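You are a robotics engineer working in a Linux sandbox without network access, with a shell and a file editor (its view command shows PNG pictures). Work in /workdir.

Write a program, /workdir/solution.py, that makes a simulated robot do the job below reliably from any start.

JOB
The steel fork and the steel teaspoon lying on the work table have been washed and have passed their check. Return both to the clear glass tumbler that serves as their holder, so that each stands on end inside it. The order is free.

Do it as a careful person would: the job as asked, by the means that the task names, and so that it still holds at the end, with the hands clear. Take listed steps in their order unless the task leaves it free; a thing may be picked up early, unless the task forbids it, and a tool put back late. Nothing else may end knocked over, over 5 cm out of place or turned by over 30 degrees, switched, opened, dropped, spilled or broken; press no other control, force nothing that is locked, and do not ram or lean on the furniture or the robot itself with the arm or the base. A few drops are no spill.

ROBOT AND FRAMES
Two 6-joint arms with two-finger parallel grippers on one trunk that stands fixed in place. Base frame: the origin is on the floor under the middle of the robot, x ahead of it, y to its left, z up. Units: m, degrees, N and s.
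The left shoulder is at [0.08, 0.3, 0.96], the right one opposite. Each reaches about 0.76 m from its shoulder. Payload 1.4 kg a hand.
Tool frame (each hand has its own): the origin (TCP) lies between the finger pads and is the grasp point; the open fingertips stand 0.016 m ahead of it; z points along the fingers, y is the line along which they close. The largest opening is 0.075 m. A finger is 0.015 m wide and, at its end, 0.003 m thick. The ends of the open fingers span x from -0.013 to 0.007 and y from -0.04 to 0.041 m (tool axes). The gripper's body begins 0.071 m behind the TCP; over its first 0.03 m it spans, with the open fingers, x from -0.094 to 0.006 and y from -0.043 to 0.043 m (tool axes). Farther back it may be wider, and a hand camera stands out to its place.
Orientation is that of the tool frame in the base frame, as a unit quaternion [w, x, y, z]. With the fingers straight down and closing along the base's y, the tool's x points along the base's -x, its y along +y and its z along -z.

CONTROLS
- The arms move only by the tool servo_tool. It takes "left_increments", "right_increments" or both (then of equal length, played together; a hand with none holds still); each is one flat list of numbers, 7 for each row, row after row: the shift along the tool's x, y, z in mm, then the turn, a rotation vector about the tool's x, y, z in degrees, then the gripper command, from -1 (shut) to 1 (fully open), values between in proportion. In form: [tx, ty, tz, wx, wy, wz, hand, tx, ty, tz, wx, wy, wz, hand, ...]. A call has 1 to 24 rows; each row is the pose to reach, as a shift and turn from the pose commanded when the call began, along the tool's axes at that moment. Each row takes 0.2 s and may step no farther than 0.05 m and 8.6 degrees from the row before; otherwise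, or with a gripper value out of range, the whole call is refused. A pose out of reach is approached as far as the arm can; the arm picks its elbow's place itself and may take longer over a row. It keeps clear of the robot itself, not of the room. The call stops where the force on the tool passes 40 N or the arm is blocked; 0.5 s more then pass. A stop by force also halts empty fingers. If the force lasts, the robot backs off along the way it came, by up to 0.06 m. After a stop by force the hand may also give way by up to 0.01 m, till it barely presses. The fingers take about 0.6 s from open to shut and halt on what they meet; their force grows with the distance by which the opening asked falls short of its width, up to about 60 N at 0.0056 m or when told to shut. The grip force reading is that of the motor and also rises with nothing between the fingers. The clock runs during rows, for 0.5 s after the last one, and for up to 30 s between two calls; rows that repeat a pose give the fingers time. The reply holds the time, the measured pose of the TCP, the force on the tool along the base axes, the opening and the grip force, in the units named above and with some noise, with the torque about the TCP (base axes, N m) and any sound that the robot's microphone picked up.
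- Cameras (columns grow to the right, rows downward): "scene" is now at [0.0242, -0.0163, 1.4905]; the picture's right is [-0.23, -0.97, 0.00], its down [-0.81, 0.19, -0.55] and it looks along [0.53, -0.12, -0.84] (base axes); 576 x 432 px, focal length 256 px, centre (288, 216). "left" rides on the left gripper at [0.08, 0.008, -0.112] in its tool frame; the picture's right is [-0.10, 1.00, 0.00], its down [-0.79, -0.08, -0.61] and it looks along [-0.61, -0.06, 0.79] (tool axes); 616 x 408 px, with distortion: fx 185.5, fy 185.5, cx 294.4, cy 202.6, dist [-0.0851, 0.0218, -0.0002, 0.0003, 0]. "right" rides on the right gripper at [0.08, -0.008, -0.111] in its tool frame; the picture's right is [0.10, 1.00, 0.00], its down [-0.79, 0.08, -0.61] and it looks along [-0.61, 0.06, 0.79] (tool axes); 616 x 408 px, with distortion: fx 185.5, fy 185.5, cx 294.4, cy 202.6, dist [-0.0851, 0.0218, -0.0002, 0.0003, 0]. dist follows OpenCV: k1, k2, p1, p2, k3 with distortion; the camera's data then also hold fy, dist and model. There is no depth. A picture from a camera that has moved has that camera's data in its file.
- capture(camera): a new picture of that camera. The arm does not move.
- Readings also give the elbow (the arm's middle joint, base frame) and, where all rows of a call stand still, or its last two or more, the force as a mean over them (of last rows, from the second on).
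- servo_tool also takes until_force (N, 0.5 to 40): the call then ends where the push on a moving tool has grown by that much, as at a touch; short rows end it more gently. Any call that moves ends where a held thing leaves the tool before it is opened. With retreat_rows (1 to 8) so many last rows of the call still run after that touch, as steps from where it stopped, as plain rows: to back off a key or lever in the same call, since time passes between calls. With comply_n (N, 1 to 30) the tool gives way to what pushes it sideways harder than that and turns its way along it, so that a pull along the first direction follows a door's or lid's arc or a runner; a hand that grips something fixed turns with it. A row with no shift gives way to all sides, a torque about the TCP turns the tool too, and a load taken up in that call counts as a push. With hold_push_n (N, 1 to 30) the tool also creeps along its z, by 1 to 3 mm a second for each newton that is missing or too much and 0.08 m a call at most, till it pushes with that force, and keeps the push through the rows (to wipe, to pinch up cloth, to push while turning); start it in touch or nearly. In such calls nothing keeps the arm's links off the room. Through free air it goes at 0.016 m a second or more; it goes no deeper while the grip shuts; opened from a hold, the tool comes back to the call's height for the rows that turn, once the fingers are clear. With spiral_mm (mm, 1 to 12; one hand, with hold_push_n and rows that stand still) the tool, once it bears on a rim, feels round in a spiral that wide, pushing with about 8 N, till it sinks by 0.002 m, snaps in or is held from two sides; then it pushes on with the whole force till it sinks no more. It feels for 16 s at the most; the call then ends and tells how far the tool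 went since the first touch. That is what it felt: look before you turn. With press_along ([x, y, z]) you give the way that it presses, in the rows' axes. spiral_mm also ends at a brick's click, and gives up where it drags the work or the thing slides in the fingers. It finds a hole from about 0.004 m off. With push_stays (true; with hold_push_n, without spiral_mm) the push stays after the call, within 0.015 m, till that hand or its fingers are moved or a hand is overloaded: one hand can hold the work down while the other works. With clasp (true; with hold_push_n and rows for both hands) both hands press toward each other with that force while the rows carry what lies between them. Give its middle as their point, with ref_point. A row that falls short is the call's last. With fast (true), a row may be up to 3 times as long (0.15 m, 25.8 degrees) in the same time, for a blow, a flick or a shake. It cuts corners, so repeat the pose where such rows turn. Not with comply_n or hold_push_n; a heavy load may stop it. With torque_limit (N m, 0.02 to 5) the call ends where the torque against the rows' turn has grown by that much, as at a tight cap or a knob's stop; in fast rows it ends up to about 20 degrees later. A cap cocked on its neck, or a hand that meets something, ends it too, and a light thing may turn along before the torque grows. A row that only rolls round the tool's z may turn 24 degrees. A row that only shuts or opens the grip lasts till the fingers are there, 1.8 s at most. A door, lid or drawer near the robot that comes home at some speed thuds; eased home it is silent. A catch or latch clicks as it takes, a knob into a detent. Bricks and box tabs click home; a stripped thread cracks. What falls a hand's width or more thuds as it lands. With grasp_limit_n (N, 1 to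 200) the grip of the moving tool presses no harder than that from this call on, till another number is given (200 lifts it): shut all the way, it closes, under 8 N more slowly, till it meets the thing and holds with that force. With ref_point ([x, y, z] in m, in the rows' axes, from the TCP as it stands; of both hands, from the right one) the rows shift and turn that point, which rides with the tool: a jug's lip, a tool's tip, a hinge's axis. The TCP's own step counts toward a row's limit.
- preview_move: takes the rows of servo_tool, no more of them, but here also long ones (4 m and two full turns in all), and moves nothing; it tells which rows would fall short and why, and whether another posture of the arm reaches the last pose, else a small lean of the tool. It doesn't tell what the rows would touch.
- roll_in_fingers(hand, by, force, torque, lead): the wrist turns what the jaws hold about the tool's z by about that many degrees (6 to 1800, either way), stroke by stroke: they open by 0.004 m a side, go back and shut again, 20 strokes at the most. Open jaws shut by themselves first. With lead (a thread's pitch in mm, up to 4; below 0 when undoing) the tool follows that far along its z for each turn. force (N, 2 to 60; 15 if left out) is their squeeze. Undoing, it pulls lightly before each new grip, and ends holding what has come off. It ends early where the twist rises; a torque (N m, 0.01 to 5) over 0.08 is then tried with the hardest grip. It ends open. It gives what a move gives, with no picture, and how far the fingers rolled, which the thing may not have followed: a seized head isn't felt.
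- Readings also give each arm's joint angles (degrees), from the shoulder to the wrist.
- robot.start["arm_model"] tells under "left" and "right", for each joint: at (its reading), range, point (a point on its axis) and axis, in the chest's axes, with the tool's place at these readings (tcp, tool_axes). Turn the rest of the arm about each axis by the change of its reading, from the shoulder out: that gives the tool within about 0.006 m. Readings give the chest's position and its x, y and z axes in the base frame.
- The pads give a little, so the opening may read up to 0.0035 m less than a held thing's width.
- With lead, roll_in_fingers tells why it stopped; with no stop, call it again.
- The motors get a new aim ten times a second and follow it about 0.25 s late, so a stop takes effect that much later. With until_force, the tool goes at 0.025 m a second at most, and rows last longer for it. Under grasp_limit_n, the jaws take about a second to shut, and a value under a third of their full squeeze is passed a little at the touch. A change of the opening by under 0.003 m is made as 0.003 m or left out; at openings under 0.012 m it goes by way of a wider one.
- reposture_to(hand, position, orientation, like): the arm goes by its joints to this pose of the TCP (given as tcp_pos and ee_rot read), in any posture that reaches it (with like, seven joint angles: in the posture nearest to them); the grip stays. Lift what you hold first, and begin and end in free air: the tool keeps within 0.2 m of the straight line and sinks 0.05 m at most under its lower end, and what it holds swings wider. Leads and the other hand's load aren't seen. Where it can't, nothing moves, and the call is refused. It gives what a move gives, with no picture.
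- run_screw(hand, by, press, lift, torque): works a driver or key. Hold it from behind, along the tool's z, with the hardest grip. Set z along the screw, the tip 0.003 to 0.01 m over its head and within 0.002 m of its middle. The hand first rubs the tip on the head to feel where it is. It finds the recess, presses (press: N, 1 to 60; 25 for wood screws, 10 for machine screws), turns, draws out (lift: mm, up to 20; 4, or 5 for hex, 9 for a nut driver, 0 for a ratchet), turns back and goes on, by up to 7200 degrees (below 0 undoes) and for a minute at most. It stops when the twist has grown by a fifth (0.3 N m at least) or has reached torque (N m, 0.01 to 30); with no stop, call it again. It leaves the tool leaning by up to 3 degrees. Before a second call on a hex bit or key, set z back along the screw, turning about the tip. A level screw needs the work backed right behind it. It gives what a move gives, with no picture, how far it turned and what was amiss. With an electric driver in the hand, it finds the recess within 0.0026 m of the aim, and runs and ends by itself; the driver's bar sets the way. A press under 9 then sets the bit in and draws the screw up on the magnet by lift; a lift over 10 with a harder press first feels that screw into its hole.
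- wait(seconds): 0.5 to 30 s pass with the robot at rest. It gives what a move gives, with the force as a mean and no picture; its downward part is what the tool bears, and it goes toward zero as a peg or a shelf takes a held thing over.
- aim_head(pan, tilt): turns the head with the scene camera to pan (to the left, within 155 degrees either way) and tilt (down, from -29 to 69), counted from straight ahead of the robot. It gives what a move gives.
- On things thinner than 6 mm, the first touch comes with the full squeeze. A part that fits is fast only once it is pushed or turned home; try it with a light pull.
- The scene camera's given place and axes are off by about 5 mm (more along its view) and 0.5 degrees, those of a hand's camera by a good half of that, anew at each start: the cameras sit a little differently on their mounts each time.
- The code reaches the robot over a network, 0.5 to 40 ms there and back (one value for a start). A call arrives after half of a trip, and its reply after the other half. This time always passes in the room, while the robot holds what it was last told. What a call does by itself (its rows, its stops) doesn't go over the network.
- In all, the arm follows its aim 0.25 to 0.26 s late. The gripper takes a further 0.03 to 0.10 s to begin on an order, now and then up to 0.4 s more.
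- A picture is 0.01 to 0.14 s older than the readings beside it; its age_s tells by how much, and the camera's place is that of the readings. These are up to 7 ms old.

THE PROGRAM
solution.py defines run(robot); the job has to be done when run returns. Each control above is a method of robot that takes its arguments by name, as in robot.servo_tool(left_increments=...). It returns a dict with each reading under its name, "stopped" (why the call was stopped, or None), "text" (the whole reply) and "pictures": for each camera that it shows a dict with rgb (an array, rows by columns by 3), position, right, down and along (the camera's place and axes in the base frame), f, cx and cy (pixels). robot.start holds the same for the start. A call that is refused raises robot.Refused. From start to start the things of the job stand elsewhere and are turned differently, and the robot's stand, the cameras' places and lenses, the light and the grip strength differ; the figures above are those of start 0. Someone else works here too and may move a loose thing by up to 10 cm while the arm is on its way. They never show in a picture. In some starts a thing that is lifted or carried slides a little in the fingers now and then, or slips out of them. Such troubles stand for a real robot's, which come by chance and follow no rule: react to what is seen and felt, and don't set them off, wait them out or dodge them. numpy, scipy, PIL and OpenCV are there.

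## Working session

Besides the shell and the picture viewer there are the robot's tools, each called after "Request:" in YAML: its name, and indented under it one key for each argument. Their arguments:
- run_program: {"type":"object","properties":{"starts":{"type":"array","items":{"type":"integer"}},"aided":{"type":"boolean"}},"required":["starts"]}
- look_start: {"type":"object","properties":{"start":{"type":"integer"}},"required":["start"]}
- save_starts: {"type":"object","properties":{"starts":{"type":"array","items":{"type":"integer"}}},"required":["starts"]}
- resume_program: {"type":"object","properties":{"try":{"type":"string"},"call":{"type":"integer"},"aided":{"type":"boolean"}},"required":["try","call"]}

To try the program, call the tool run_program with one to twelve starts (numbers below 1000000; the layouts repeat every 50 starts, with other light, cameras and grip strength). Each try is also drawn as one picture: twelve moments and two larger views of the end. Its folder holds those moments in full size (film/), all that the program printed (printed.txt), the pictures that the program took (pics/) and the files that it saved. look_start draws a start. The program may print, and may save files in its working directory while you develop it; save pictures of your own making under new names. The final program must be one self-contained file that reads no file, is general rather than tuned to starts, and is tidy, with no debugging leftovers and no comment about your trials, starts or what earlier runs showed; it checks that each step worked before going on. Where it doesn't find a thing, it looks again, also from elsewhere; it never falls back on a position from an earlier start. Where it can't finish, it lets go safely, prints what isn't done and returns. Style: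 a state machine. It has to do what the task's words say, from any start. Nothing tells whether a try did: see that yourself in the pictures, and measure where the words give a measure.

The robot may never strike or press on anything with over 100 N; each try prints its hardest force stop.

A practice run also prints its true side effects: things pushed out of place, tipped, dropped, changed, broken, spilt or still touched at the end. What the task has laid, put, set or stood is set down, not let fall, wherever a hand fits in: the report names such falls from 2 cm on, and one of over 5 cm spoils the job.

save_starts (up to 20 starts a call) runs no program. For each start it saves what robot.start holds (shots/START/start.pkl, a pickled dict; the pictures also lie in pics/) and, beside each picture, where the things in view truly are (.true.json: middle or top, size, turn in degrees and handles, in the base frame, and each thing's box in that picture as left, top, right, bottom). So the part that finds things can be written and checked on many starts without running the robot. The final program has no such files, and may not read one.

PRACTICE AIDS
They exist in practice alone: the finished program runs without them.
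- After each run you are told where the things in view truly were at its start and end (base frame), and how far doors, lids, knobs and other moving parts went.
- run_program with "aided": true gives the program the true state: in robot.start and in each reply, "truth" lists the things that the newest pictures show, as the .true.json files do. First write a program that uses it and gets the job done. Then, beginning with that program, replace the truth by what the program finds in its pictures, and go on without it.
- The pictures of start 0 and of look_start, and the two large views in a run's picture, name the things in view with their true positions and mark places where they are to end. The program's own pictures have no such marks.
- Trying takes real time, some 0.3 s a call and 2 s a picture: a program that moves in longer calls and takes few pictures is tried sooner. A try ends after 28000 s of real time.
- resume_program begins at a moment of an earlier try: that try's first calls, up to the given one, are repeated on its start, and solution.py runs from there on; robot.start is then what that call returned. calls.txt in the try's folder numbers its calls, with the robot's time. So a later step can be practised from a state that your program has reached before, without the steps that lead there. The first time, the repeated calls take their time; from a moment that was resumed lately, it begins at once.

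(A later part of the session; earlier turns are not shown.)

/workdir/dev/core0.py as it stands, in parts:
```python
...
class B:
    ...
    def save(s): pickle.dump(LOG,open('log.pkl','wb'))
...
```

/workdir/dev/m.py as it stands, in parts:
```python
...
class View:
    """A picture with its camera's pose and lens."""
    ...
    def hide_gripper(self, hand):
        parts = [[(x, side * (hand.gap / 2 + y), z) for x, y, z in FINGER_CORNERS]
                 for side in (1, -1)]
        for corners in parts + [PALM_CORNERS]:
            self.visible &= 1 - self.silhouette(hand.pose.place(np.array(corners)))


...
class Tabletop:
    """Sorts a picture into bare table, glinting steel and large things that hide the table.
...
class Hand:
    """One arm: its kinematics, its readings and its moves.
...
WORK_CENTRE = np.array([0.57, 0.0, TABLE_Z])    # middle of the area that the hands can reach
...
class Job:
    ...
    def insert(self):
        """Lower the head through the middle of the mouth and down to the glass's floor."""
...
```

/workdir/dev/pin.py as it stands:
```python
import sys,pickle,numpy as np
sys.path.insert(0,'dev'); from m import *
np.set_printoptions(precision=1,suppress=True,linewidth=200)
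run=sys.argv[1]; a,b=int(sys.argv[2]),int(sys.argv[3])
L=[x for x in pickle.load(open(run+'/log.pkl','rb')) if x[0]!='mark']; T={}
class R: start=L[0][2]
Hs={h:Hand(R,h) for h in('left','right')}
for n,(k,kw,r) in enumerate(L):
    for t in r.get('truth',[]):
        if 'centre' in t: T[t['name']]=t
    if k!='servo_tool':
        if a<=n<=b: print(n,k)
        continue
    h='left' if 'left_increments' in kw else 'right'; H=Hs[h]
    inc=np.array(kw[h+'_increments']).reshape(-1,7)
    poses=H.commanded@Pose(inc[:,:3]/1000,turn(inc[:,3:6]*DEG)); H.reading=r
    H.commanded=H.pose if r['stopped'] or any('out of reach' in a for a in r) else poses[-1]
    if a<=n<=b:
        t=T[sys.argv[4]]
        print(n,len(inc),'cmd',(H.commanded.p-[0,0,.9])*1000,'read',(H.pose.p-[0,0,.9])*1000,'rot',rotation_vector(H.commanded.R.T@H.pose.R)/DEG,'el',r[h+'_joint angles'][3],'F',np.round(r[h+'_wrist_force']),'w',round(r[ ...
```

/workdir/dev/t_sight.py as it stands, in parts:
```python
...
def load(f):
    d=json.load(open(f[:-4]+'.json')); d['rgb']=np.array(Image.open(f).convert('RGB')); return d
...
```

```bash
cd /workdir && cut -c1-200 runs/064_start533/trace.txt | grep -vE "find_rim|look (scene|left|right)|find_standing" | head -150
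```

```text
rise call 0 t 0   
survey call 2 t 4   
      find_lying teaspoon 0.82 at [ 0.45  -0.229  0.907] hd -156 err [-9  8  0] yaw -157.0 tilt 0 z [0.9, 0.914]
      find_lying fork 0.64 at [0.55  0.202 0.911] hd -102 err [-13   9   0] yaw -102.0 tilt 0 z [0.9, 0.922]
      find_lying fork 0.64 at [0.55  0.202 0.911] hd -102 err [-13   9   0] yaw -102.0 tilt 0 z [0.9, 0.922]
plan call 6 t 13   
      grasp right z [-0.12  0.   -0.99] x [ 0.99  0.   -0.12] st 0.094 awk 0.0 lay None 0.0s
approach call 6 t 13   
      find_near teaspoon 0.81 at [ 0.465 -0.235  0.906] hd -155 err [ 6  2 -1] yaw -157.0 tilt 0 z [0.9, 0.914]
pinch call 8 t 19   
      find_near teaspoon 0.77 at [ 0.464 -0.238  0.907] hd -156 err [ 5 -1  0] yaw -157.0 tilt 0 z [0.9, 0.914]
sight call 16 t 31 gap 6.9  
      sight_rim 0.84 give [-2.4  4.2 -0.6] glass [-12  11]
insert call 18 t 35 gap 6.9 true-model(ahead,left,up) [ 5  2 -4] z [1.016, 1.143] tilt 59 lag 1 cost 1.1
release call 30 t 54 gap 6.9 true-model(ahead,left,up) [ 2  1 -2] z [0.91, 1.049] tilt 77 lag 10 
survey call 34 t 65   
      find_lying teaspoon 0.47 at [0.556 0.23  0.907] hd 92 err [-205  255  -60] yaw -160.0 tilt 54 z [0.906, 1.029]
      find_lying fork 0.66 at [0.55  0.203 0.911] hd -102 err [-12  10   0] yaw -102.0 tilt 0 z [0.9, 0.922]
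      find_lying teaspoon 0.26 at [0.875 0.453 0.907] hd -5 err [114 478 -60] yaw -160.0 tilt 54 z [0.906, 1.029]
plan call 38 t 72   
      grasp left z [-0.23  0.14 -0.96] x [ 0.97  0.03 -0.23] st 0.126 awk 0.5 lay None 0.0s
approach call 38 t 72   
      find_near fork 0.86 at [0.557 0.195 0.903] hd -104 err [-6  2 -8] yaw -102.0 tilt 0 z [0.9, 0.922]
pinch call 40 t 79   
      find_near fork 0.76 at [0.562 0.193 0.904] hd -104 err [-1  0 -7] yaw -102.0 tilt 0 z [0.9, 0.922]
sight call 53 t 99 gap 2.3  
      sight_rim 0.65 give [-1.9 -5.6 -0.6] glass [30  1]
  SETBACK Setback('the fork cannot be stood in the glass from this grasp')
recover call 55 t 104 gap 2.3  
survey call 67 t 126   
      find_lying teaspoon 0.51 at [0.555 0.227 0.907] hd 87 err [-206  252  -60] yaw -160.0 tilt 54 z [0.906, 1.029]
      find_lying fork 0.65 at [0.548 0.198 0.911] hd -106 err [-15   9   2] yaw -109.0 tilt 99 z [0.89, 0.928]
      find_lying teaspoon 0.25 at [0.875 0.453 0.907] hd -5 err [114 478 -60] yaw -160.0 tilt 54 z [0.906, 1.029]
plan call 70 t 132   
      grasp left z [-0.23  0.14 -0.96] x [ 0.97  0.03 -0.23] st 0.126 awk 0.5 lay None 2.7s
approach call 70 t 132   
      find_near fork 0.26 at [0.554 0.189 0.905] hd -106 err [-9  0 -4] yaw -109.0 tilt 99 z [0.89, 0.928]
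      find_near fork/down 0.21 at [0.555 0.194 0.916] hd -111 err [-8  5  7] yaw -109.0 tilt 99 z [0.89, 0.928]
      find_near fork/edge 0.55 at [0.553 0.189 0.901] hd -111 err [-10   0  -8] yaw -109.0 tilt 99 z [0.89, 0.928]
      find_near fork/edge 0.37 at [0.556 0.178 0.905] hd -100 err [ -7 -11  -4] yaw -109.0 tilt 99 z [0.89, 0.928]
pinch call 72 t 142   
      find_near fork 0.35 at [0.559 0.188 0.906] hd -107 err [-4 -1 -3] yaw -109.0 tilt 99 z [0.89, 0.928]
      find_near fork/down 0.24 at [0.567 0.21  0.902] hd -110 err [ 4 21 -7] yaw -109.0 tilt 99 z [0.89, 0.928]
      find_near fork/edge 0.51 at [0.559 0.192 0.903] hd -110 err [-4  3 -6] yaw -109.0 tilt 99 z [0.89, 0.928]
      find_near fork/edge 0.37 at [0.565 0.189 0.901] hd -101 err [ 2  0 -8] yaw -109.0 tilt 99 z [0.89, 0.928]
sight call 84 t 167 gap 2.3  
      sight_rim 0.41 give [-1.2 -5.5  0.8] glass [27  1]
      sight_rim 0.60 give [-1.9 -5.5 -0.4] glass [31  1]
insert call 90 t 175 gap 2.3 true-model(ahead,left,up) [ 2 -3  0] z [1.008, 1.172] tilt 95 lag -6 cost 13.7
   !! 92 stopped in row 15 (left hand): the arm was blocked; the commanded pose is now the measured one None []
  SETBACK Setback('the left hand was stopped: stopped in row 15 (left hand): the arm was blocked; the commanded pose is now the measured one')
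recover call 93 t 184 gap 2.3  
survey call 106 t 207   
      find_lying teaspoon 0.44 at [0.537 0.167 0.907] hd -117 err [-224  192  -60] yaw -160.0 tilt 54 z [0.906, 1.029]
      find_lying fork 0.65 at [0.545 0.192 0.911] hd -113 err [-16   8   2] yaw -117.0 tilt 99 z [0.89, 0.928]
      find_lying teaspoon 0.26 at [0.875 0.453 0.907] hd -4 err [114 478 -60] yaw -160.0 tilt 54 z [0.906, 1.029]
plan call 109 t 214   
      grasp left z [-0.23  0.14 -0.96] x [ 0.97  0.03 -0.23] st 0.126 awk 0.5 lay None 3.5s
approach call 109 t 214   
      find_near fork 0.13 at [0.555 0.203 0.915] hd -113 err [-6 19  6] yaw -117.0 tilt 99 z [0.89, 0.928]
      find_near fork/down 0.08 at [0.554 0.197 0.915] hd -115 err [-7 13  6] yaw -117.0 tilt 99 z [0.89, 0.928]
      find_near fork/edge 0.44 at [0.548 0.189 0.914] hd -116 err [-13   5   5] yaw -117.0 tilt 99 z [0.89, 0.928]
      find_near fork/edge 0.25 at [0.553 0.186 0.916] hd -104 err [-8  2  7] yaw -117.0 tilt 99 z [0.89, 0.928]
pinch call 111 t 223   
      find_near fork 0.39 at [0.558 0.188 0.907] hd -120 err [-3  4 -2] yaw -117.0 tilt 99 z [0.89, 0.928]
      find_near fork/down 0.28 at [0.562 0.191 0.902] hd -118 err [ 1  7 -7] yaw -117.0 tilt 99 z [0.89, 0.928]
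      find_near fork/edge 0.41 at [0.556 0.188 0.903] hd -116 err [-5  4 -6] yaw -117.0 tilt 99 z [0.89, 0.928]
      find_near fork/edge 0.24 at [0.572 0.209 0.901] hd -120 err [11 25 -8] yaw -117.0 tilt 99 z [0.89, 0.928]
      find_near fork 0.32 at [0.562 0.197 0.907] hd -112 err [ 1 13 -2] yaw -117.0 tilt 99 z [0.89, 0.928]
      find_near fork/down 0.23 at [0.568 0.21  0.903] hd -113 err [ 7 26 -6] yaw -117.0 tilt 99 z [0.89, 0.928]
      find_near fork/edge 0.50 at [0.559 0.191 0.904] hd -116 err [-2  7 -5] yaw -117.0 tilt 99 z [0.89, 0.928]
      find_near fork/edge 0.29 at [0.566 0.194 0.903] hd -104 err [ 5 10 -6] yaw -117.0 tilt 99 z [0.89, 0.928]
sight call 133 t 264 gap 2.3  
      sight_rim 0.41 give [-1.6 -5.9  0.2] glass [28  1]
      sight_rim 0.61 give [-2.1 -6.6 -0.4] glass [32  0]
insert call 138 t 271 gap 2.3 true-model(ahead,left,up) [ 3 -4 -4] z [0.994, 1.174] tilt 95 lag -10 cost 14.1
   !! 150 stopped in row 5 (left hand): the arm was blocked; the commanded pose is now the measured one None []
  SETBACK Setback('the left hand was stopped: stopped in row 5 (left hand): the arm was blocked; the commanded pose is now the measured one')
recover call 151 t 293 gap 2.3  
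survey call 170 t 323   
      find_lying teaspoon 0.47 at [0.536 0.17  0.907] hd -125 err [-227  196  -61] yaw 173.0 tilt 55 z [0.905, 1.03]
      find_lying fork 0.63 at [0.546 0.188 0.911] hd -118 err [-16   8   2] yaw -122.0 tilt 99 z [0.89, 0.928]
      find_lying teaspoon 0.25 at [0.875 0.453 0.907] hd -4 err [112 479 -61] yaw 173.0 tilt 55 z [0.905, 1.03]
plan call 173 t 329   
      grasp left z [-0.23  0.14 -0.96] x [ 0.97  0.03 -0.23] st 0.126 awk 0.5 lay None 2.4s
approach call 173 t 329   
      find_near fork 0.21 at [0.551 0.199 0.915] hd -118 err [-11  19   6] yaw -122.0 tilt 99 z [0.89, 0.928]
      find_near fork/down 0.18 at [0.55  0.198 0.912] hd -118 err [-12  18   3] yaw -122.0 tilt 99 z [0.89, 0.928]
      find_near fork/edge 0.49 at [0.543 0.188 0.913] hd -121 err [-19   8   4] yaw -122.0 tilt 99 z [0.89, 0.928]
      find_near fork/edge 0.26 at [0.545 0.181 0.918] hd -110 err [-17   1   9] yaw -122.0 tilt 99 z [0.89, 0.928]
pinch call 175 t 339   
      find_near fork 0.30 at [0.559 0.177 0.904] hd -116 err [-7 -1  2] yaw -114.0 tilt 175 z [0.882, 0.922]
      find_near fork/down 0.55 at [0.563 0.184 0.902] hd -107 err [-3  6  0] yaw -114.0 tilt 175 z [0.882, 0.922]
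      find_near fork/edge 0.25 at [0.561 0.195 0.902] hd -110 err [-5 17  0] yaw -114.0 tilt 175 z [0.882, 0.922]
      find_near fork/edge 0.35 at [0.563 0.185 0.901] hd -108 err [-3  7 -1] yaw -114.0 tilt 175 z [0.882, 0.922]
plan call 187 t 360   
      grasp left z [ 0.    0.17 -0.98] x [-1.  0.  0.] st 0.102 awk 0.5 lay (array([0.4, 0. , 0.9]), -90) 2.5s
approach call 187 t 360   
      find_near fork 0.60 at [0.567 0.18  0.9  ] hd -112 err [ 1  2 -2] yaw -114.0 tilt 175 z [0.882, 0.922]
pinch call 190 t 371   
      find_near fork 0.60 at [0.57  0.186 0.904] hd -114 err [4 8 2] yaw -114.0 tilt 175 z [0.882, 0.922]
   !! 200 stopped in row 5 (left hand): the held thing left the tool; the commanded pose is now the measured one None []
  SETBACK Setback('the left hand was stopped: stopped in row 5 (left hand): the held thing left the tool; the commanded pose is now the measured one')
recover call 201 t 385   
survey call 203 t 389   
      find_lying teaspoon 0.44 at [0.564 0.181 0.907] hd -111 err [-199  208  -61] yaw 173.0 tilt 55 z [0.905, 1.03]
      find_lying fork 0.47 at [0.56  0.172 0.911] hd -111 err [-20  -1   9] yaw -109.0 tilt 175 z [0.882, 0.922]
      find_lying teaspoon 0.25 at [0.875 0.453 0.907] hd -5 err [112 479 -61] yaw 173.0 tilt 55 z [0.905, 1.03]
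plan call 207 t 398   
      grasp left z [-0.17  0.17 -0.97] x [ 0.98  0.03 -0.17] st 0.102 awk 0.4 lay (array([0.46, 0.18, 0.9 ]), -120) 2.6s
approach call 207 t 398   
      find_near fork 0.40 at [0.548 0.162 0.903] hd -110 err [-32 -11   1] yaw -109.0 tilt 175 z [0.882, 0.922]
      find_near fork/down 0.45 at [0.555 0.172 0.889] hd -110 err [-25  -1 -13] yaw -109.0 tilt 175 z [0.882, 0.922]
      find_near fork/edge 0.30 at [0.55  0.178 0.9  ] hd -109 err [-30   5  -2] yaw -109.0 tilt 175 z [0.882, 0.922]
      find_near fork/edge 0.54 at [0.555 0.173 0.916] hd -111 err [-25   0  14] yaw -109.0 tilt 175 z [0.882, 0.922]
pinch call 209 t 408   
      find_near fork 0.18 at [0.573 0.169 0.905] hd -109 err [-7 -4  3] yaw -109.0 tilt 175 z [0.882, 0.922]
      find_near fork/down 0.41 at [0.578 0.177 0.899] hd -108 err [-2  4 -3] yaw -109.0 tilt 175 z [0.882, 0.922]
      find_near fork/edge 0.09 at [0.564 0.15  0.901] hd -114 err [-16 -23  -1] yaw -109.0 tilt 175 z [0.882, 0.922]
      find_near fork/edge 0.26 at [0.577 0.178 0.901] hd -102 err [-3  5 -1] yaw -109.0 tilt 175 z [0.882, 0.922]
plan call 219 t 430   
      grasp left z [ 0.    0.34 -0.94] x [1. 0. 0.] st 0.102 awk 1.2 lay (array([ 0.46, -0.09,  0.9 ]), -120) 2.6s
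approach call 219 t 430   
      find_near fork 0.33 at [0.571 0.169 0.907] hd -102 err [-9 -4  5] yaw -109.0 tilt 175 z [0.882, 0.922]
      find_near fork/down 0.56 at [0.578 0.175 0.903] hd -110 err [-2  2  1] yaw -109.0 tilt 175 z [0.882, 0.922]
      find_near fork/edge 0.24 at [0.57  0.171 0.902] hd -107 err [-10  -2   0] yaw -109.0 tilt 175 z [0.882, 0.922]
      find_near fork/edge 0.55 at [0.58  0.178 0.906] hd -108 err [0 5 4] yaw -109.0 tilt 175 z [0.882, 0.922]
pinch call 221 t 436   
      find_near fork 0.40 at [0.577 0.173 0.904] hd -107 err [-3  0  2] yaw -109.0 tilt 175 z [0.882, 0.922]
      find_near fork/down 0.68 at [0.579 0.174 0.9  ] hd -106 err [-1  1 -2] yaw -109.0 tilt 175 z [0.882, 0.922]
      find_near fork/edge 0.36 at [0.575 0.178 0.902] hd -111 err [-5  5  0] yaw -109.0 tilt 175 z [0.882, 0.922]
      find_near fork/edge 0.49 at [0.58  0.178 0.901] hd -101 err [ 0  5 -1] yaw -109.0 tilt 175 z [0.882, 0.922]
  SETBACK Setback('the fork is not in the fingers')
recover call 233 t 457 gap 0.0  
survey call 234 t 459   
      find_lying teaspoon 0.49 at [0.567 0.156 0.907] hd -110 err [-196  182  -61] yaw 173.0 tilt 55 z [0.905, 1.03]
      find_lying fork 0.43 at [0.571 0.177 0.911] hd -110 err [-17   8   9] yaw -111.0 tilt 175 z [0.882, 0.922]
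      find_lying teaspoon 0.26 at [0.875 0.453 0.907] hd -5 err [112 479 -61] yaw 173.0 tilt 55 z [0.905, 1.03]
plan call 237 t 465   
      grasp left z [-0.21  0.17 -0.96] x [-0.98 -0.04  0.2 ] st 0.102 awk 0.6 lay (array([0.46, 0.21, 0.9 ]), -120) 2.8s
approach call 237 t 465   
      find_near fork 0.46 at [0.569 0.174 0.906] hd -109 err [-19   5   4] yaw -111.0 tilt 175 z [0.882, 0.922]
      find_near fork/down 0.49 at [0.575 0.193 0.896] hd -112 err [-13  24  -6] yaw -111.0 tilt 175 z [0.882, 0.922]
      find_near fork/edge 0.44 at [0.561 0.165 0.907] hd -115 err [-27  -4   5] yaw -111.0 tilt 175 z [0.882, 0.922]
      find_near fork/edge 0.43 at [0.578 0.195 0.896] hd -104 err [-10  26  -6] yaw -111.0 tilt 175 z [0.882, 0.922]
pinch call 240 t 478   
      find_near fork 0.26 at [0.59  0.187 0.903] hd -114 err [ 2 18  1] yaw -111.0 tilt 175 z [0.882, 0.922]
      find_near fork/down 0.25 at [0.581 0.165 0.9  ] hd -113 err [-7 -4 -2] yaw -111.0 tilt 175 z [0.882, 0.922]
      find_near fork/edge 0.24 at [0.574 0.169 0.902] hd -120 err [-14   0   0] yaw -111.0 tilt 175 z [0.882, 0.922]
      find_near fork/edge 0.27 at [0.581 0.168 0.901] hd -109 err [-7 -1 -1] yaw -111.0 tilt 175 z [0.882, 0.922]
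```

View /workdir/runs/064_start533/film.png

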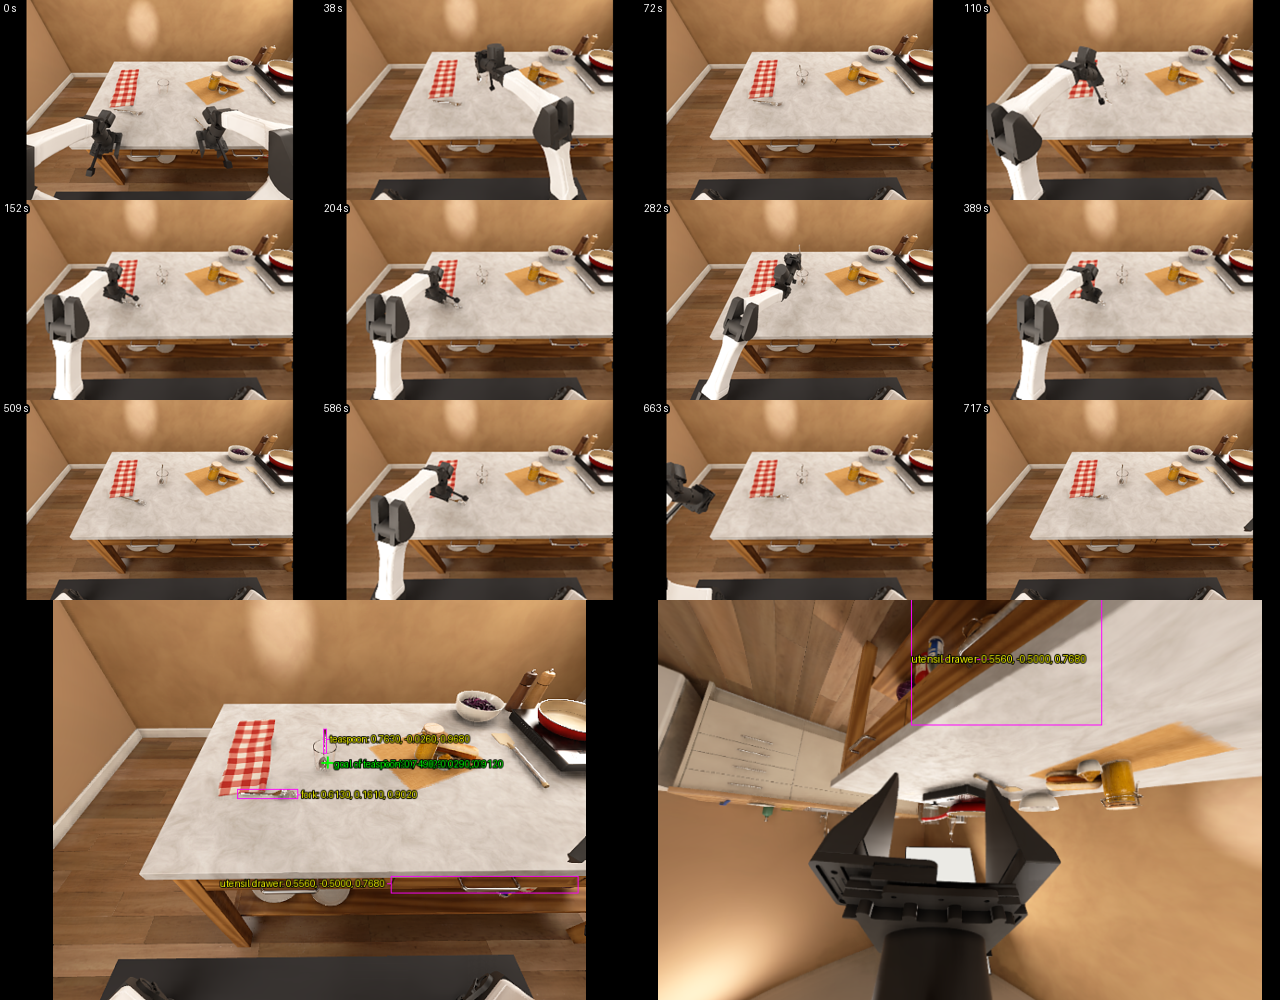

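```bash
cd /workdir && cut -c1-170 runs/064_start533/trace.txt | grep -vE "find_rim|look (scene|left|right)|find_standing" | tail -n +151 | grep -v "fork/edge" | head -70; python dev/pin.py runs/064_start533 40 53 fork | cut -c1-150
```

```text
  SETBACK Setback('the fork is not where it was seen')
recover call 250 t 494   
survey call 251 t 500   
      find_lying teaspoon 0.49 at [0.566 0.154 0.907] hd -110 err [-197  180  -61] yaw 173.0 tilt 55 z [0.905, 1.03]
      find_lying fork 0.43 at [0.571 0.177 0.911] hd -110 err [-17   8   9] yaw -111.0 tilt 175 z [0.882, 0.922]
      find_lying teaspoon 0.25 at [0.875 0.453 0.907] hd -5 err [112 479 -61] yaw 173.0 tilt 55 z [0.905, 1.03]
plan call 255 t 509   
      grasp left z [ 0.    0.17 -0.98] x [-1.  0.  0.] st 0.102 awk 0.5 lay (array([0.4, 0. , 0.9]), -90) 2.5s
approach call 255 t 509   
      find_near fork 0.51 at [0.572 0.19  0.899] hd -110 err [-16  21  -3] yaw -111.0 tilt 175 z [0.882, 0.922]
      find_near fork/down 0.53 at [0.571 0.185 0.887] hd -111 err [-17  16 -15] yaw -111.0 tilt 175 z [0.882, 0.922]
pinch call 258 t 522   
      find_near fork 0.33 at [0.574 0.157 0.905] hd -117 err [-14 -12   3] yaw -111.0 tilt 175 z [0.882, 0.922]
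      find_near fork/down 0.34 at [0.581 0.171 0.901] hd -116 err [-7  2 -1] yaw -111.0 tilt 175 z [0.882, 0.922]
  SETBACK Setback('the fork is not where it was seen')
recover call 269 t 538   
survey call 270 t 545   
      find_lying teaspoon 0.49 at [0.566 0.154 0.907] hd -110 err [-197  180  -61] yaw 173.0 tilt 55 z [0.905, 1.03]
      find_lying fork 0.43 at [0.571 0.176 0.911] hd -110 err [-17   7   9] yaw -111.0 tilt 175 z [0.882, 0.922]
      find_lying teaspoon 0.25 at [0.875 0.453 0.907] hd -5 err [112 479 -61] yaw 173.0 tilt 55 z [0.905, 1.03]
plan call 274 t 554   
      grasp left z [-0.34  0.16 -0.93] x [ 0.94  0.06 -0.34] st 0.102 awk 0.6 lay (array([0.46, 0.21, 0.9 ]), -120) 2.6s
approach call 274 t 554   
      find_near fork 0.36 at [0.548 0.164 0.913] hd -115 err [-40  -5  11] yaw -111.0 tilt 175 z [0.882, 0.922]
      find_near fork/down 0.41 at [0.549 0.165 0.906] hd -115 err [-39  -4   4] yaw -111.0 tilt 175 z [0.882, 0.922]
pinch call 276 t 564   
      find_near fork 0.17 at [0.579 0.178 0.905] hd -102 err [-9  9  3] yaw -111.0 tilt 175 z [0.882, 0.922]
      find_near fork/down 0.25 at [0.58  0.179 0.901] hd -105 err [-8 10 -1] yaw -111.0 tilt 175 z [0.882, 0.922]
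  SETBACK Setback('the fork is not where it was seen')
recover call 285 t 580   
survey call 286 t 586   
      find_lying teaspoon 0.49 at [0.566 0.154 0.907] hd -110 err [-197  180  -61] yaw 173.0 tilt 55 z [0.905, 1.03]
      find_lying fork 0.43 at [0.571 0.177 0.911] hd -110 err [-17   8   9] yaw -111.0 tilt 175 z [0.882, 0.922]
      find_lying teaspoon 0.25 at [0.875 0.453 0.907] hd -5 err [112 479 -61] yaw 173.0 tilt 55 z [0.905, 1.03]
plan call 289 t 592   
      grasp left z [-0.41  0.16 -0.9 ] x [-0.91 -0.07  0.4 ] st 0.102 awk 1.0 lay (array([0.46, 0.21, 0.9 ]), -120) 2.7s
approach call 289 t 592   
      find_near fork 0.63 at [0.586 0.179 0.899] hd -109 err [-2 10 -3] yaw -111.0 tilt 175 z [0.882, 0.922]
plan call 292 t 605   
      grasp left z [ 0.21  0.33 -0.92] x [ 0.98 -0.07  0.2 ] st 0.102 awk 1.4 lay (array([ 0.46, -0.09,  0.9 ]), -120) 2.6s
approach call 292 t 605   
      find_near fork 0.38 at [0.592 0.169 0.898] hd -114 err [ 4  0 -4] yaw -111.0 tilt 175 z [0.882, 0.922]
      find_near fork/down 0.64 at [0.593 0.167 0.897] hd -113 err [ 5 -2 -5] yaw -111.0 tilt 175 z [0.882, 0.922]
plan call 295 t 618   
      grasp left z [ 0.17  0.34 -0.93] x [-0.98  0.06 -0.16] st 0.102 awk 1.5 lay (array([ 0.43, -0.06,  0.9 ]), -105) 2.6s
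approach call 295 t 618   
      find_near fork 0.39 at [0.588 0.172 0.902] hd -110 err [0 3 0] yaw -111.0 tilt 175 z [0.882, 0.922]
      find_near fork/down 0.43 at [0.588 0.173 0.896] hd -110 err [ 0  4 -6] yaw -111.0 tilt 175 z [0.882, 0.922]
pinch call 298 t 634   
      find_near fork 0.48 at [0.592 0.187 0.9  ] hd -112 err [ 4 18 -2] yaw -111.0 tilt 175 z [0.882, 0.922]
      find_near fork/down 0.62 at [0.591 0.178 0.896] hd -111 err [ 3  9 -6] yaw -111.0 tilt 175 z [0.882, 0.922]
  SETBACK Setback('the fork is not in the fingers')
recover call 311 t 657 gap 0.0  
survey call 312 t 659   
      find_lying teaspoon 0.31 at [0.596 0.139 0.907] hd -92 err [-167  165  -61] yaw 173.0 tilt 55 z [0.905, 1.03]
      find_lying fork 0.16 at [0.591 0.17  0.911] hd -84 err [-22   9   9] yaw -94.0 tilt 175 z [0.882, 0.922]
scout call 316 t 668   
      sight_rim 0.66 give [-0.2 -7.5  0.2] glass [24 -7]
      find_lying teaspoon 0.33 at [ 0.882 -0.245  0.907] hd 133 err [ 119 -219  -61] yaw 173.0 tilt 55 z [0.905, 1.03]
      find_lying fork 0.09 at [ 0.876 -0.241  0.911] hd 135 err [ 263 -402    9] yaw -94.0 tilt 175 z [0.882, 0.922]
      sight_rim 0.74 give [-1.7  3.6  0.4] glass [-12  11]
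      find_lying teaspoon 0.30 at [0.595 0.138 0.907] hd -93 err [-168  164  -61] yaw 173.0 tilt 55 z [0.905, 1.03]
      find_lying fork 0.19 at [0.592 0.154 0.911] hd -93 err [-21  -7   9] yaw -94.0 tilt 175 z [0.882, 0.922]
      sight_rim 0.58 give [-0.4 -6.  -0.2] glass [19 -4]
      find_lying teaspoon 0.26 at [ 0.88  -0.234  0.907] hd 130 err [ 117 -208  -61] yaw 173.0 tilt 55 z [0.905, 1.03]
      find_lying fork 0.08 at [ 0.882 -0.237  0.911] hd 126 err [ 269 -398    9] yaw -94.0 tilt 175 z [0.882, 0.922]
      sight_rim 0.82 give [-1.7  3.3 -1. ] glass [-9 12]
      find_lying teaspoon 0.27 at [0.592 0.135 0.907] hd -92 err [-171  161  -61] yaw 173.0 tilt 55 z [0.905, 1.03]
      find_lying fork 0.18 at [0.59  0.15  0.911] hd -91 err [-23 -11   9] yaw -94.0 tilt 175 z [0.882, 0.922]
plan call 328 t 717   
40 capture
41 2 cmd [559.3 218.3  37.8] read [557.6 219.4  43.1] rot [ 0.2  0.2 -0.4] el 40.8 F [-3.  3.  0.] w 30.0 [0.563, 0.193] 0
42 5 cmd [562.9 218.5  43.8] read [562.4 218.6  46.6] rot [ 0.4  0.2 -0.5] el 35.9 F [-8.  2. -2.] w 30.0 [0.563, 0.193] 0
43 10 cmd [561.1 219.6  22.7] read [561.5 219.   29. ] rot [ 0.5  0.1 -0.5] el 44.9 F [-1.  0.  0.] w 30.0 [0.563, 0.193] 0
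44 2 cmd [561.1 219.6  18.2] read [561.  219.3  23.5] rot [ 0.4  0.1 -0.5] el 47.0 F [ 4. -1.  3.] w 30.0 [0.563, 0.193] 0
45 2 cmd [561.1 219.6  13.8] read [561.8 219.   21.1] rot [ 0.7  0.1 -0.4] el 47.6 F [-1.  0.  1.] w 30.0 [0.563, 0.193] 0
46 2 cmd [561.1 219.6   9.3] read [562.7 218.9  17.2] rot [ 0.9  0.1 -0.3] el 48.3 F [-0.  1.  2.] w 30.0 [0.563, 0.193] 0
47 2 cmd [561.1 219.6   4.8] read [562.1 219.1  13.5] rot [ 0.7  0.1 -0.4] el 49.9 F [ 3. -1.  5.] w 30.4 [0.563, 0.193] 0
48 2 cmd [561.1 219.6   0.3] read [561.8 219.1  13.3] rot [ 0.9  0.  -0.5] el 50.6 F [ 5. -2.  7.] w 30.4 [0.563, 0.193] 0
49 2 cmd [561.1 219.6  -4.1] read [561.7 219.2  13.2] rot [ 1.2 -0.  -0.5] el 51.8 F [ 6. -1.  7.] w 30.4 [0.563, 0.193] 0
50 3 cmd [561.1 219.6   6.5] read [562.5 219.1  13.6] rot [ 1.1 -0.  -0.5] el 50.7 F [-9.  2. -2.] w 30.0 [0.563, 0.193] 0
51 capture
52 5 cmd [561.1 219.6   1.2] read [565.  218.8  12.7] rot [ 1.5  0.  -0.6] el 50.7 F [-11.   1.  -1.] w 2.3 [0.561, 0.194] 73
53 13 cmd [561.1 219.6  49. ] read [561.1 219.8  43.8] rot [-0.6  0.1 -0.1] el 33.9 F [1. 0. 0.] w 2.3 [0.552, 0.196] 76
```

```bash
cd /workdir && cat dev/ins.py | head -40; python dev/ins.py runs/064_start533 88 94 | cut -c1-220;  python dev/ins.py runs/064_start533 137 153 | cut -c1-220
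```

```text
import sys,pickle,numpy as np
np.set_printoptions(precision=3,suppress=True,linewidth=200)
run=sys.argv[1]; a,b=int(sys.argv[2]),int(sys.argv[3])
L=[x for x in pickle.load(open(run+'/log.pkl','rb')) if x[0]!='mark']; T={}
sys.path.insert(0,'dev'); from m import *
def spine(t,sh):
    c=np.array(t['centre']); yaw=t['yaw']*DEG; d=unit(c-t['handles'][0]); return c,d
for n,(k,kw,r) in enumerate(L):
    for t in r.get('truth',[]):
        if 'centre' in t: T[t['name']]=t
        elif t['name']=='tumbler': T['floor']=t
    if a<=n<=b and k=='servo_tool':
        h='left' if 'left_increments' in kw else 'right'; g=np.array(T['floor']['top']); w,x,y,z=r[h+'_ee_rot']; R=Rotation.from_quat([x,y,z,w]).as_matrix()
        inc=np.array(kw[h+'_increments'][-7:]); 
        s=f"{n} {h[0]} d {(R@inc[:3]).round()} q {np.array(r[h+'_joint angles'])[[1,3,4]]} rows {len(kw[h+'_increments'])//7} tcp {((r[h+'_tcp_pos']-g)*1000).round()} pitch {-np.arcsin(R[2,2])/DEG:.0f} F {np.array(r[h+'_wrist_force']).round()} w {r[h+'_width']*1000:.1f} g {g[:2]}"
        for nm in('teaspoon','fork'):
            t=T[nm]; c=np.array(t['centre']); d=unit(c-t['handles'][0])
            if c[2]>0.94: s+=f" | {nm[0]} c {((c-g)*1000).round()} tilt {t['tilt']} z {t['foot_top_z']}"
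        print(s)
89 l d [ -4.   1. -21.] q [49.4 29.2 37.5] rows 4 tcp [-150.  -26.  181.] pitch 26 F [-3.  2. -2.] w 2.3 g [ 0.749 -0.029] | t c [12.  4. 55.] tilt 54 z [0.906, 1.029] | f c [-174.  -27.  178.] tilt 95 z [1.008, 1.172]
91 l d [57. 31. 51.] q [ 45.1  54.7 -12.8] rows 15 tcp [-78. -14. 220.] pitch -3 F [ 7. -4.  3.] w 2.3 g [ 0.749 -0.029] | t c [12.  4. 55.] tilt 54 z [0.906, 1.029] | f c [-101.  -20.  221.] tilt 96 z [1.035, 1.231]
92 l d [72. 31.  8.] q [ 71.3  27.5 -31.7] rows 15 tcp [  1.  10. 207.] pitch -23 F [ 8. -4.  1.] w 2.3 g [ 0.749 -0.029] | t c [12.  4. 55.] tilt 54 z [0.906, 1.029] | f c [-35.  11. 233.] tilt 95 z [1.046, 1.243]
94 l d [-13.   6.  51.] q [ 64.2  33.8 -28.2] rows 7 tcp [ -9.  14. 230.] pitch -20 F [ 0. -0. -2.] w 2.3 g [ 0.749 -0.029] | t c [12.  4. 55.] tilt 54 z [0.906, 1.029] | f c [-39.  13. 231.] tilt 95 z [1.044, 1.242]
137 l d [ -4.   1. -21.] q [49.9 29.  37.6] rows 4 tcp [-149.  -26.  177.] pitch 26 F [-5.  4. -3.] w 2.3 g [ 0.749 -0.029] | t c [12.  4. 55.] tilt 54 z [0.906, 1.029] | f c [-172.  -28.  172.] tilt 95 z [0.994, 1.174]
139 l d [59. 31. 52.] q [ 45.9  53.8 -13.2] rows 15 tcp [-76. -16. 221.] pitch -4 F [ 2. -1.  4.] w 2.3 g [ 0.749 -0.029] | t c [12.  4. 55.] tilt 54 z [0.906, 1.029] | f c [-95. -23. 217.] tilt 96 z [1.031, 1.228]
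140 l d [72. 30.  4.] q [ 72.4  27.8 -32.2] rows 15 tcp [  3.   8. 193.] pitch -22 F [ 8. -4.  1.] w 2.3 g [ 0.749 -0.029] | t c [12.  4. 55.] tilt 54 z [0.906, 1.029] | f c [-29.   7. 235.] tilt 94 z [1.052, 1.243]
141 l d [-2.  3. 11.] q [ 69.7  32.  -34. ] rows 2 tcp [ -0.  10. 199.] pitch -22 F [-14.   5.  -3.] w 2.3 g [ 0.749 -0.029] | t c [12.  4. 55.] tilt 54 z [0.906, 1.029] | f c [-30.   8. 198.] tilt 95 z [1.012, 1.207]
142 l d [1. 0. 4.] q [ 72.3  26.4 -30.5] rows 3 tcp [  3.  11. 200.] pitch -22 F [13. -6. -1.] w 2.3 g [ 0.749 -0.029] | t c [12.  4. 55.] tilt 54 z [0.906, 1.029] | f c [-28.   9. 204.] tilt 95 z [1.019, 1.214]
143 l d [-3. -0.  4.] q [ 69.4  30.8 -32.5] rows 3 tcp [ -1.  11. 206.] pitch -22 F [ 3. -1. -2.] w 2.3 g [ 0.749 -0.029] | t c [12.  4. 55.] tilt 54 z [0.906, 1.029] | f c [-31.  10. 203.] tilt 95 z [1.017, 1.212]
145 l d [  1.  -0. -24.] q [ 68.1  36.1 -37.1] rows 5 tcp [ -3.  13. 198.] pitch -23 F [-14.   6.  -1.] w 2.3 g [ 0.749 -0.029] | t c [12.  4. 55.] tilt 54 z [0.906, 1.029] | f c [-29.  10. 197.] tilt 95 z [1.012, 1.206]
146 l d [  3.  -2. -46.] q [ 72.6  36.8 -42.9] rows 7 tcp [  2.   9. 157.] pitch -23 F [ 4. -2.  2.] w 2.3 g [ 0.749 -0.029] | t c [12.  4. 55.] tilt 54 z [0.906, 1.029] | f c [-22.   6. 157.] tilt 95 z [0.972, 1.166]
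147 l d [ -2.  -2. -13.] q [ 71.8  39.9 -43.6] rows 4 tcp [  0.   9. 145.] pitch -22 F [ 6. -3. -1.] w 2.3 g [ 0.749 -0.029] | t c [12.  4. 55.] tilt 54 z [0.906, 1.029] | f c [-22.   6. 145.] tilt 95 z [0.959, 1.155]
148 l d [-0. -4. -9.] q [ 71.8  40.1 -42.6] rows 3 tcp [  0.   7. 139.] pitch -21 F [-2.  1.  0.] w 2.3 g [ 0.749 -0.029] | t c [12.  5. 55.] tilt 54 z [0.906, 1.028] | f c [-21.   6. 140.] tilt 95 z [0.954, 1.149]
149 l d [  3.  -5. -11.] q [ 73.   36.6 -39.4] rows 4 tcp [  3.   5. 140.] pitch -20 F [-3.  2.  1.] w 2.3 g [ 0.749 -0.029] | t c [12.  4. 55.] tilt 54 z [0.906, 1.028] | f c [-20.   4. 140.] tilt 95 z [0.954, 1.15]
150 l d [  5.  -4. -14.] q [ 77.   28.5 -35.5] rows 5 tcp [  8.   1. 141.] pitch -20 F [12. -6.  0.] w 2.3 g [ 0.749 -0.029] | t c [13.  2. 55.] tilt 54 z [0.907, 1.028] | f c [-20.   2. 140.] tilt 95 z [0.953, 1.15]
152 l d [ -5.   0. -21.] q [ 72.6  39.3 -39. ] rows 7 tcp [  2.   3. 120.] pitch -17 F [-10.   6.  -2.] w 2.3 g [ 0.749 -0.029] | t c [16. 16. 59.] tilt 68 z [0.904, 1.039] | f c [-24.   3. 101.] tilt 95 z [0.914, 1.112]
153 l d [-3.  5. 11.] q [ 71.5  41.4 -40.5] rows 4 tcp [  0.   4. 123.] pitch -18 F [-14.   7.   1.] w 2.3 g [ 0.749 -0.029] | t c [15. 15. 58.] tilt 61 z [0.905, 1.036] | f c [-22.   2. 123.] tilt 95 z [0.936, 1.133]
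```

```bash
cd /workdir && ls dev/*.py | tr '\n' ' '; cat dev/spy2.py | head -120
```

```text
dev/aided_job.py dev/base.py dev/cam.py dev/core0.py dev/data.py dev/e1.py dev/e2.py dev/e3.py dev/e4.py dev/e5.py dev/e6.py dev/ends.py dev/final_026.py dev/final_044.py dev/final_050.py dev/flip.py dev/harness.py dev/ins.py dev/kin.py dev/lib.py dev/m.py dev/m_old.py dev/mont.py dev/moves.py dev/pics.py dev/pin.py dev/sets.py dev/show.py dev/slide.py dev/slips.py dev/spy.py dev/spy2.py dev/summ.py dev/t1.py dev/t10.py dev/t11.py dev/t12.py dev/t13.py dev/t14.py dev/t15.py dev/t16.py dev/t17.py dev/t18.py dev/t19.py dev/t2.py dev/t20.py dev/t21.py dev/t22.py dev/t23.py dev/t24.py dev/t25.py dev/t26.py dev/t27.py dev/t28.py dev/t29.py dev/t3.py dev/t30.py dev/t31.py dev/t32.py dev/t33.py dev/t34.py dev/t35.py dev/t36.py dev/t37.py dev/t4.py dev/t40.py dev/t41.py dev/t42.py dev/t43.py dev/t44.py dev/t45.py dev/t46.py dev/t47.py dev/t48.py dev/t49.py dev/t5.py dev/t50.py dev/t51.py dev/t52.py dev/t53.py dev/t54.py dev/t6.py dev/t7.py dev/t8.py dev/t9.py dev/t_give.py dev/t_rim.py dev/t_roll.py dev/t_shove.py dev/t_sight.py dev/t_swing.py dev/td.py import pickle, time
np.set_printoptions(precision=3,suppress=True,linewidth=200)
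TR=None
def tr(*a): print(*a,file=TR,flush=True)
def mm(v): return (np.asarray(v)*1000).round().astype(int)
class Spy:
    def __init__(s,robot):
        s.r=robot; s.start=robot.start; s.Refused=robot.Refused; s.log=[('start',{},robot.start)]; s.truth={}; s.note(robot.start); s.f=open('calls_log.txt','w'); s.n=0; s.t=0
    def note(s,r):
        s.t=r.get('time',getattr(s,'t',0))
        for t in r.get('truth',[]):
            if 'centre' in t: s.truth[t['name']]=t
            elif t['name']=='tumbler': s.truth['floor']=t
    def __getattr__(s,k):
        def f(**kw):
            r=getattr(s.r,k)(**kw); s.note(r); s.n+=1; s.log.append((k,kw,r))
            h='left' if 'left_increments' in kw else 'right'
            if k=='servo_tool': print(s.n,h,len(kw[h+'_increments'])//7,r['time'],r[h+'_tcp_pos'],r[h+'_wrist_force'],r[h+'_width'],r[h+'_finger_force'],r['stopped'],[(a,b) for a,b in r.items() if 'reach' in a or 'heard' in a],[(n[0],t['centre'],t['yaw'],t['tilt'],t['foot_top_z']) for n,t in s.truth.items() if n in('fork','teaspoon')],s.truth.get('floor',{}).get('top'),file=s.f,flush=True)
            else: print(s.n,k,kw,file=s.f,flush=True)
            if k=='servo_tool' and (r['stopped'] or 'heard' in r or any('reach' in a for a in r)): tr('   !!',s.n,r['stopped'],r.get('heard'),[b for a,b in r.items() if 'reach' in a])
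            return r
        return f
def _wrap(owner,name,show):
    old=getattr(owner,name) if owner else globals()[name]
    def new(*a,**k):
        t=time.time(); r=old(*a,**k); show(r,a,time.time()-t); return r
    new.__name__=name
    if owner: setattr(owner,name,new)
    else: globals()[name]=new
def run(robot):
    global TR; TR=open('trace.txt','w'); R=Spy(robot); T=R.truth; cur=['']
    def tg(): return np.r_[T['floor']['top'][:2],RIM_Z] if 'floor' in T else np.zeros(3)
    def perr(sh,pose):
        t=T.get(sh.name); c=pose.place(np.array([[0,0,0.011 if sh is FORK else 0.007]]))[0]
        return f"at {c} hd {azimuth_of(pose.R[:,0])/DEG:.0f}"+(f" err {mm(c-t['centre'])} yaw {t['yaw']} tilt {t['tilt']} z {t['foot_top_z']}" if t else '')
    for n in('find_lying','find_near','find_standing'):
        _wrap(Tabletop,n,lambda r,a,t,n=n: tr(f"      {n} {a[1].name}{'' if a[1] in PIECES else '/edge' if a[1].bends_mm else '/down'} {r[1]:.2f} {perr(a[1],r[0])}"))
    _wrap(None,'find_rim',lambda r,a,t: tr(f"      find_rim {r[1]:.2f} {mm(r[0]-tg())[:2]}"))
    _wrap(None,'sight_rim',lambda r,a,t: tr(f"      sight_rim {r[2]:.2f} give {(rotation_vector(r[0].R)/DEG).round(1)} glass {mm(r[1]-tg())[:2]}"))
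    _wrap(None,'plan_grasp',lambda r,a,t: r and tr(f"      grasp {r[0].hand.name} z {r[0].tool.R[:,2].round(2)} x {r[0].tool.R[:,0].round(2)} st {r[0].station:.3f} awk {r[0].awkwardness:.1f} lay",None if r[1] is None else (r[1].p,round(azimuth_of(r[1].R[:,0])/DEG)),f"{t:.1f}s"))
    if 'pre' in globals(): pre(R)
    J=Job(R)
    def rel():
        if J.hold is None or J.shape.name not in T: return ''
        c=J.hand.pose.place(J.hold.points(np.array([[0,0,0.011 if J.shape is FORK else 0.007]])))[0]; t=T[J.shape.name]
        a=level(azimuth_of(J.glass-J.hand.base)); e=(t['centre']-tg())-(c-J.glass)
        return f"true-model(ahead,left,up) {mm([e@a,np.cross(a,e)[2],e[2]])} z {t['foot_top_z']} tilt {t['tilt']} lag {J.hand.lag*1000:.0f}"
    look=J.look
    def look2(camera):
        h=J.hold
        R.log.append(('mark',dict(tag=cur[0],shape=J.shape and J.shape.name,glass=J.glass,scene_glass=J.glass_in_scene,hand=J.grasp and J.hand.name,station=h and h.station,piece=h and (h.piece.p,h.piece.R),
            places={k.name:(v.p,v.R) for k,v in J.places.items()},in_glass={k.name:(v.p,v.R) for k,v in J.in_glass.items()}),{}))
        tr(f"    look {camera} call {R.n+1}",rel() if cur[0]=='insert' else ''); return look(camera)
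    J.look=look2
    for name in 'rise survey scout plan approach pinch lay sight insert release recover give_up finish report'.split():
        def mk(name,old):
            def new():
                cur[0]=name; tr(f"{name} call {R.n} t {R.t:.0f}",(f"gap {J.hand.gap*1000:.1f}" if J.hold else ''),rel() if name in('insert','release') else '',f"cost {J.insertion.cost:.1f}" if name=='insert' else '')
                if name=='release': R.log.append(('mark',dict(tag='release',rd=J.hand.reading,truth=dict(T)),{}))
                try: return old()
                except Exception as e: tr('  SETBACK',repr(e)); raise
            new.__name__=name; return new
        setattr(J,name,mk(name,getattr(J,name)))
    try: J.run()
    finally:
        pickle.dump(R.log,open('log.pkl','wb')); tr('END',R.n,R.t,[(n,mm(t['centre']-tg()),t['foot_top_z'],t['tilt']) for n,t in T.items() if n in('fork','teaspoon')])
```

```bash
cd /workdir && cat > dev/t60.py <<'EOF'
import sys,pickle,numpy as np
sys.path.insert(0,'dev'); from m import *
from PIL import Image
run=sys.argv[1]
L=[x for x in pickle.load(open(run+'/log.pkl','rb')) if x[0]!='mark']
class R: start=L[0][2]
out=[]
for n in map(int,sys.argv[2:]):
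    k,kw,r=L[n]; assert k=='capture',(n,k)
    cam=kw['camera']; v=View(r['pictures'][cam])
    T={t['name']:t for t in r['truth'] if 'centre' in t}
    if cam!='scene':
        H=Hand(R,cam); H.reading=[x[2] for x in L[:n] if x[0]=='servo_tool'][-1]; v.hide_gripper(H)
        c=np.array(T['fork']['centre']); c[2]=.9
        tt=Tabletop(v,c,0.06)
    else: tt=Tabletop(v,WORK_CENTRE,0.15)
    rgb=r['pictures'][cam]['rgb']; m=np.dstack([tt.steel*255,tt.steel*255,(1-tt.table)*160]).astype(np.uint8)
    if cam=='scene': rgb,m=[cv2.resize(a[120:256,130:335],(616,408),interpolation=cv2.INTER_NEAREST) for a in (rgb,m)]
    out.append(np.hstack([rgb,m]))
Image.fromarray(np.vstack(out)).save('dev/v.png')
EOF
python dev/t60.py runs/064_start533 250 285 316
```

```text
(no output)
```

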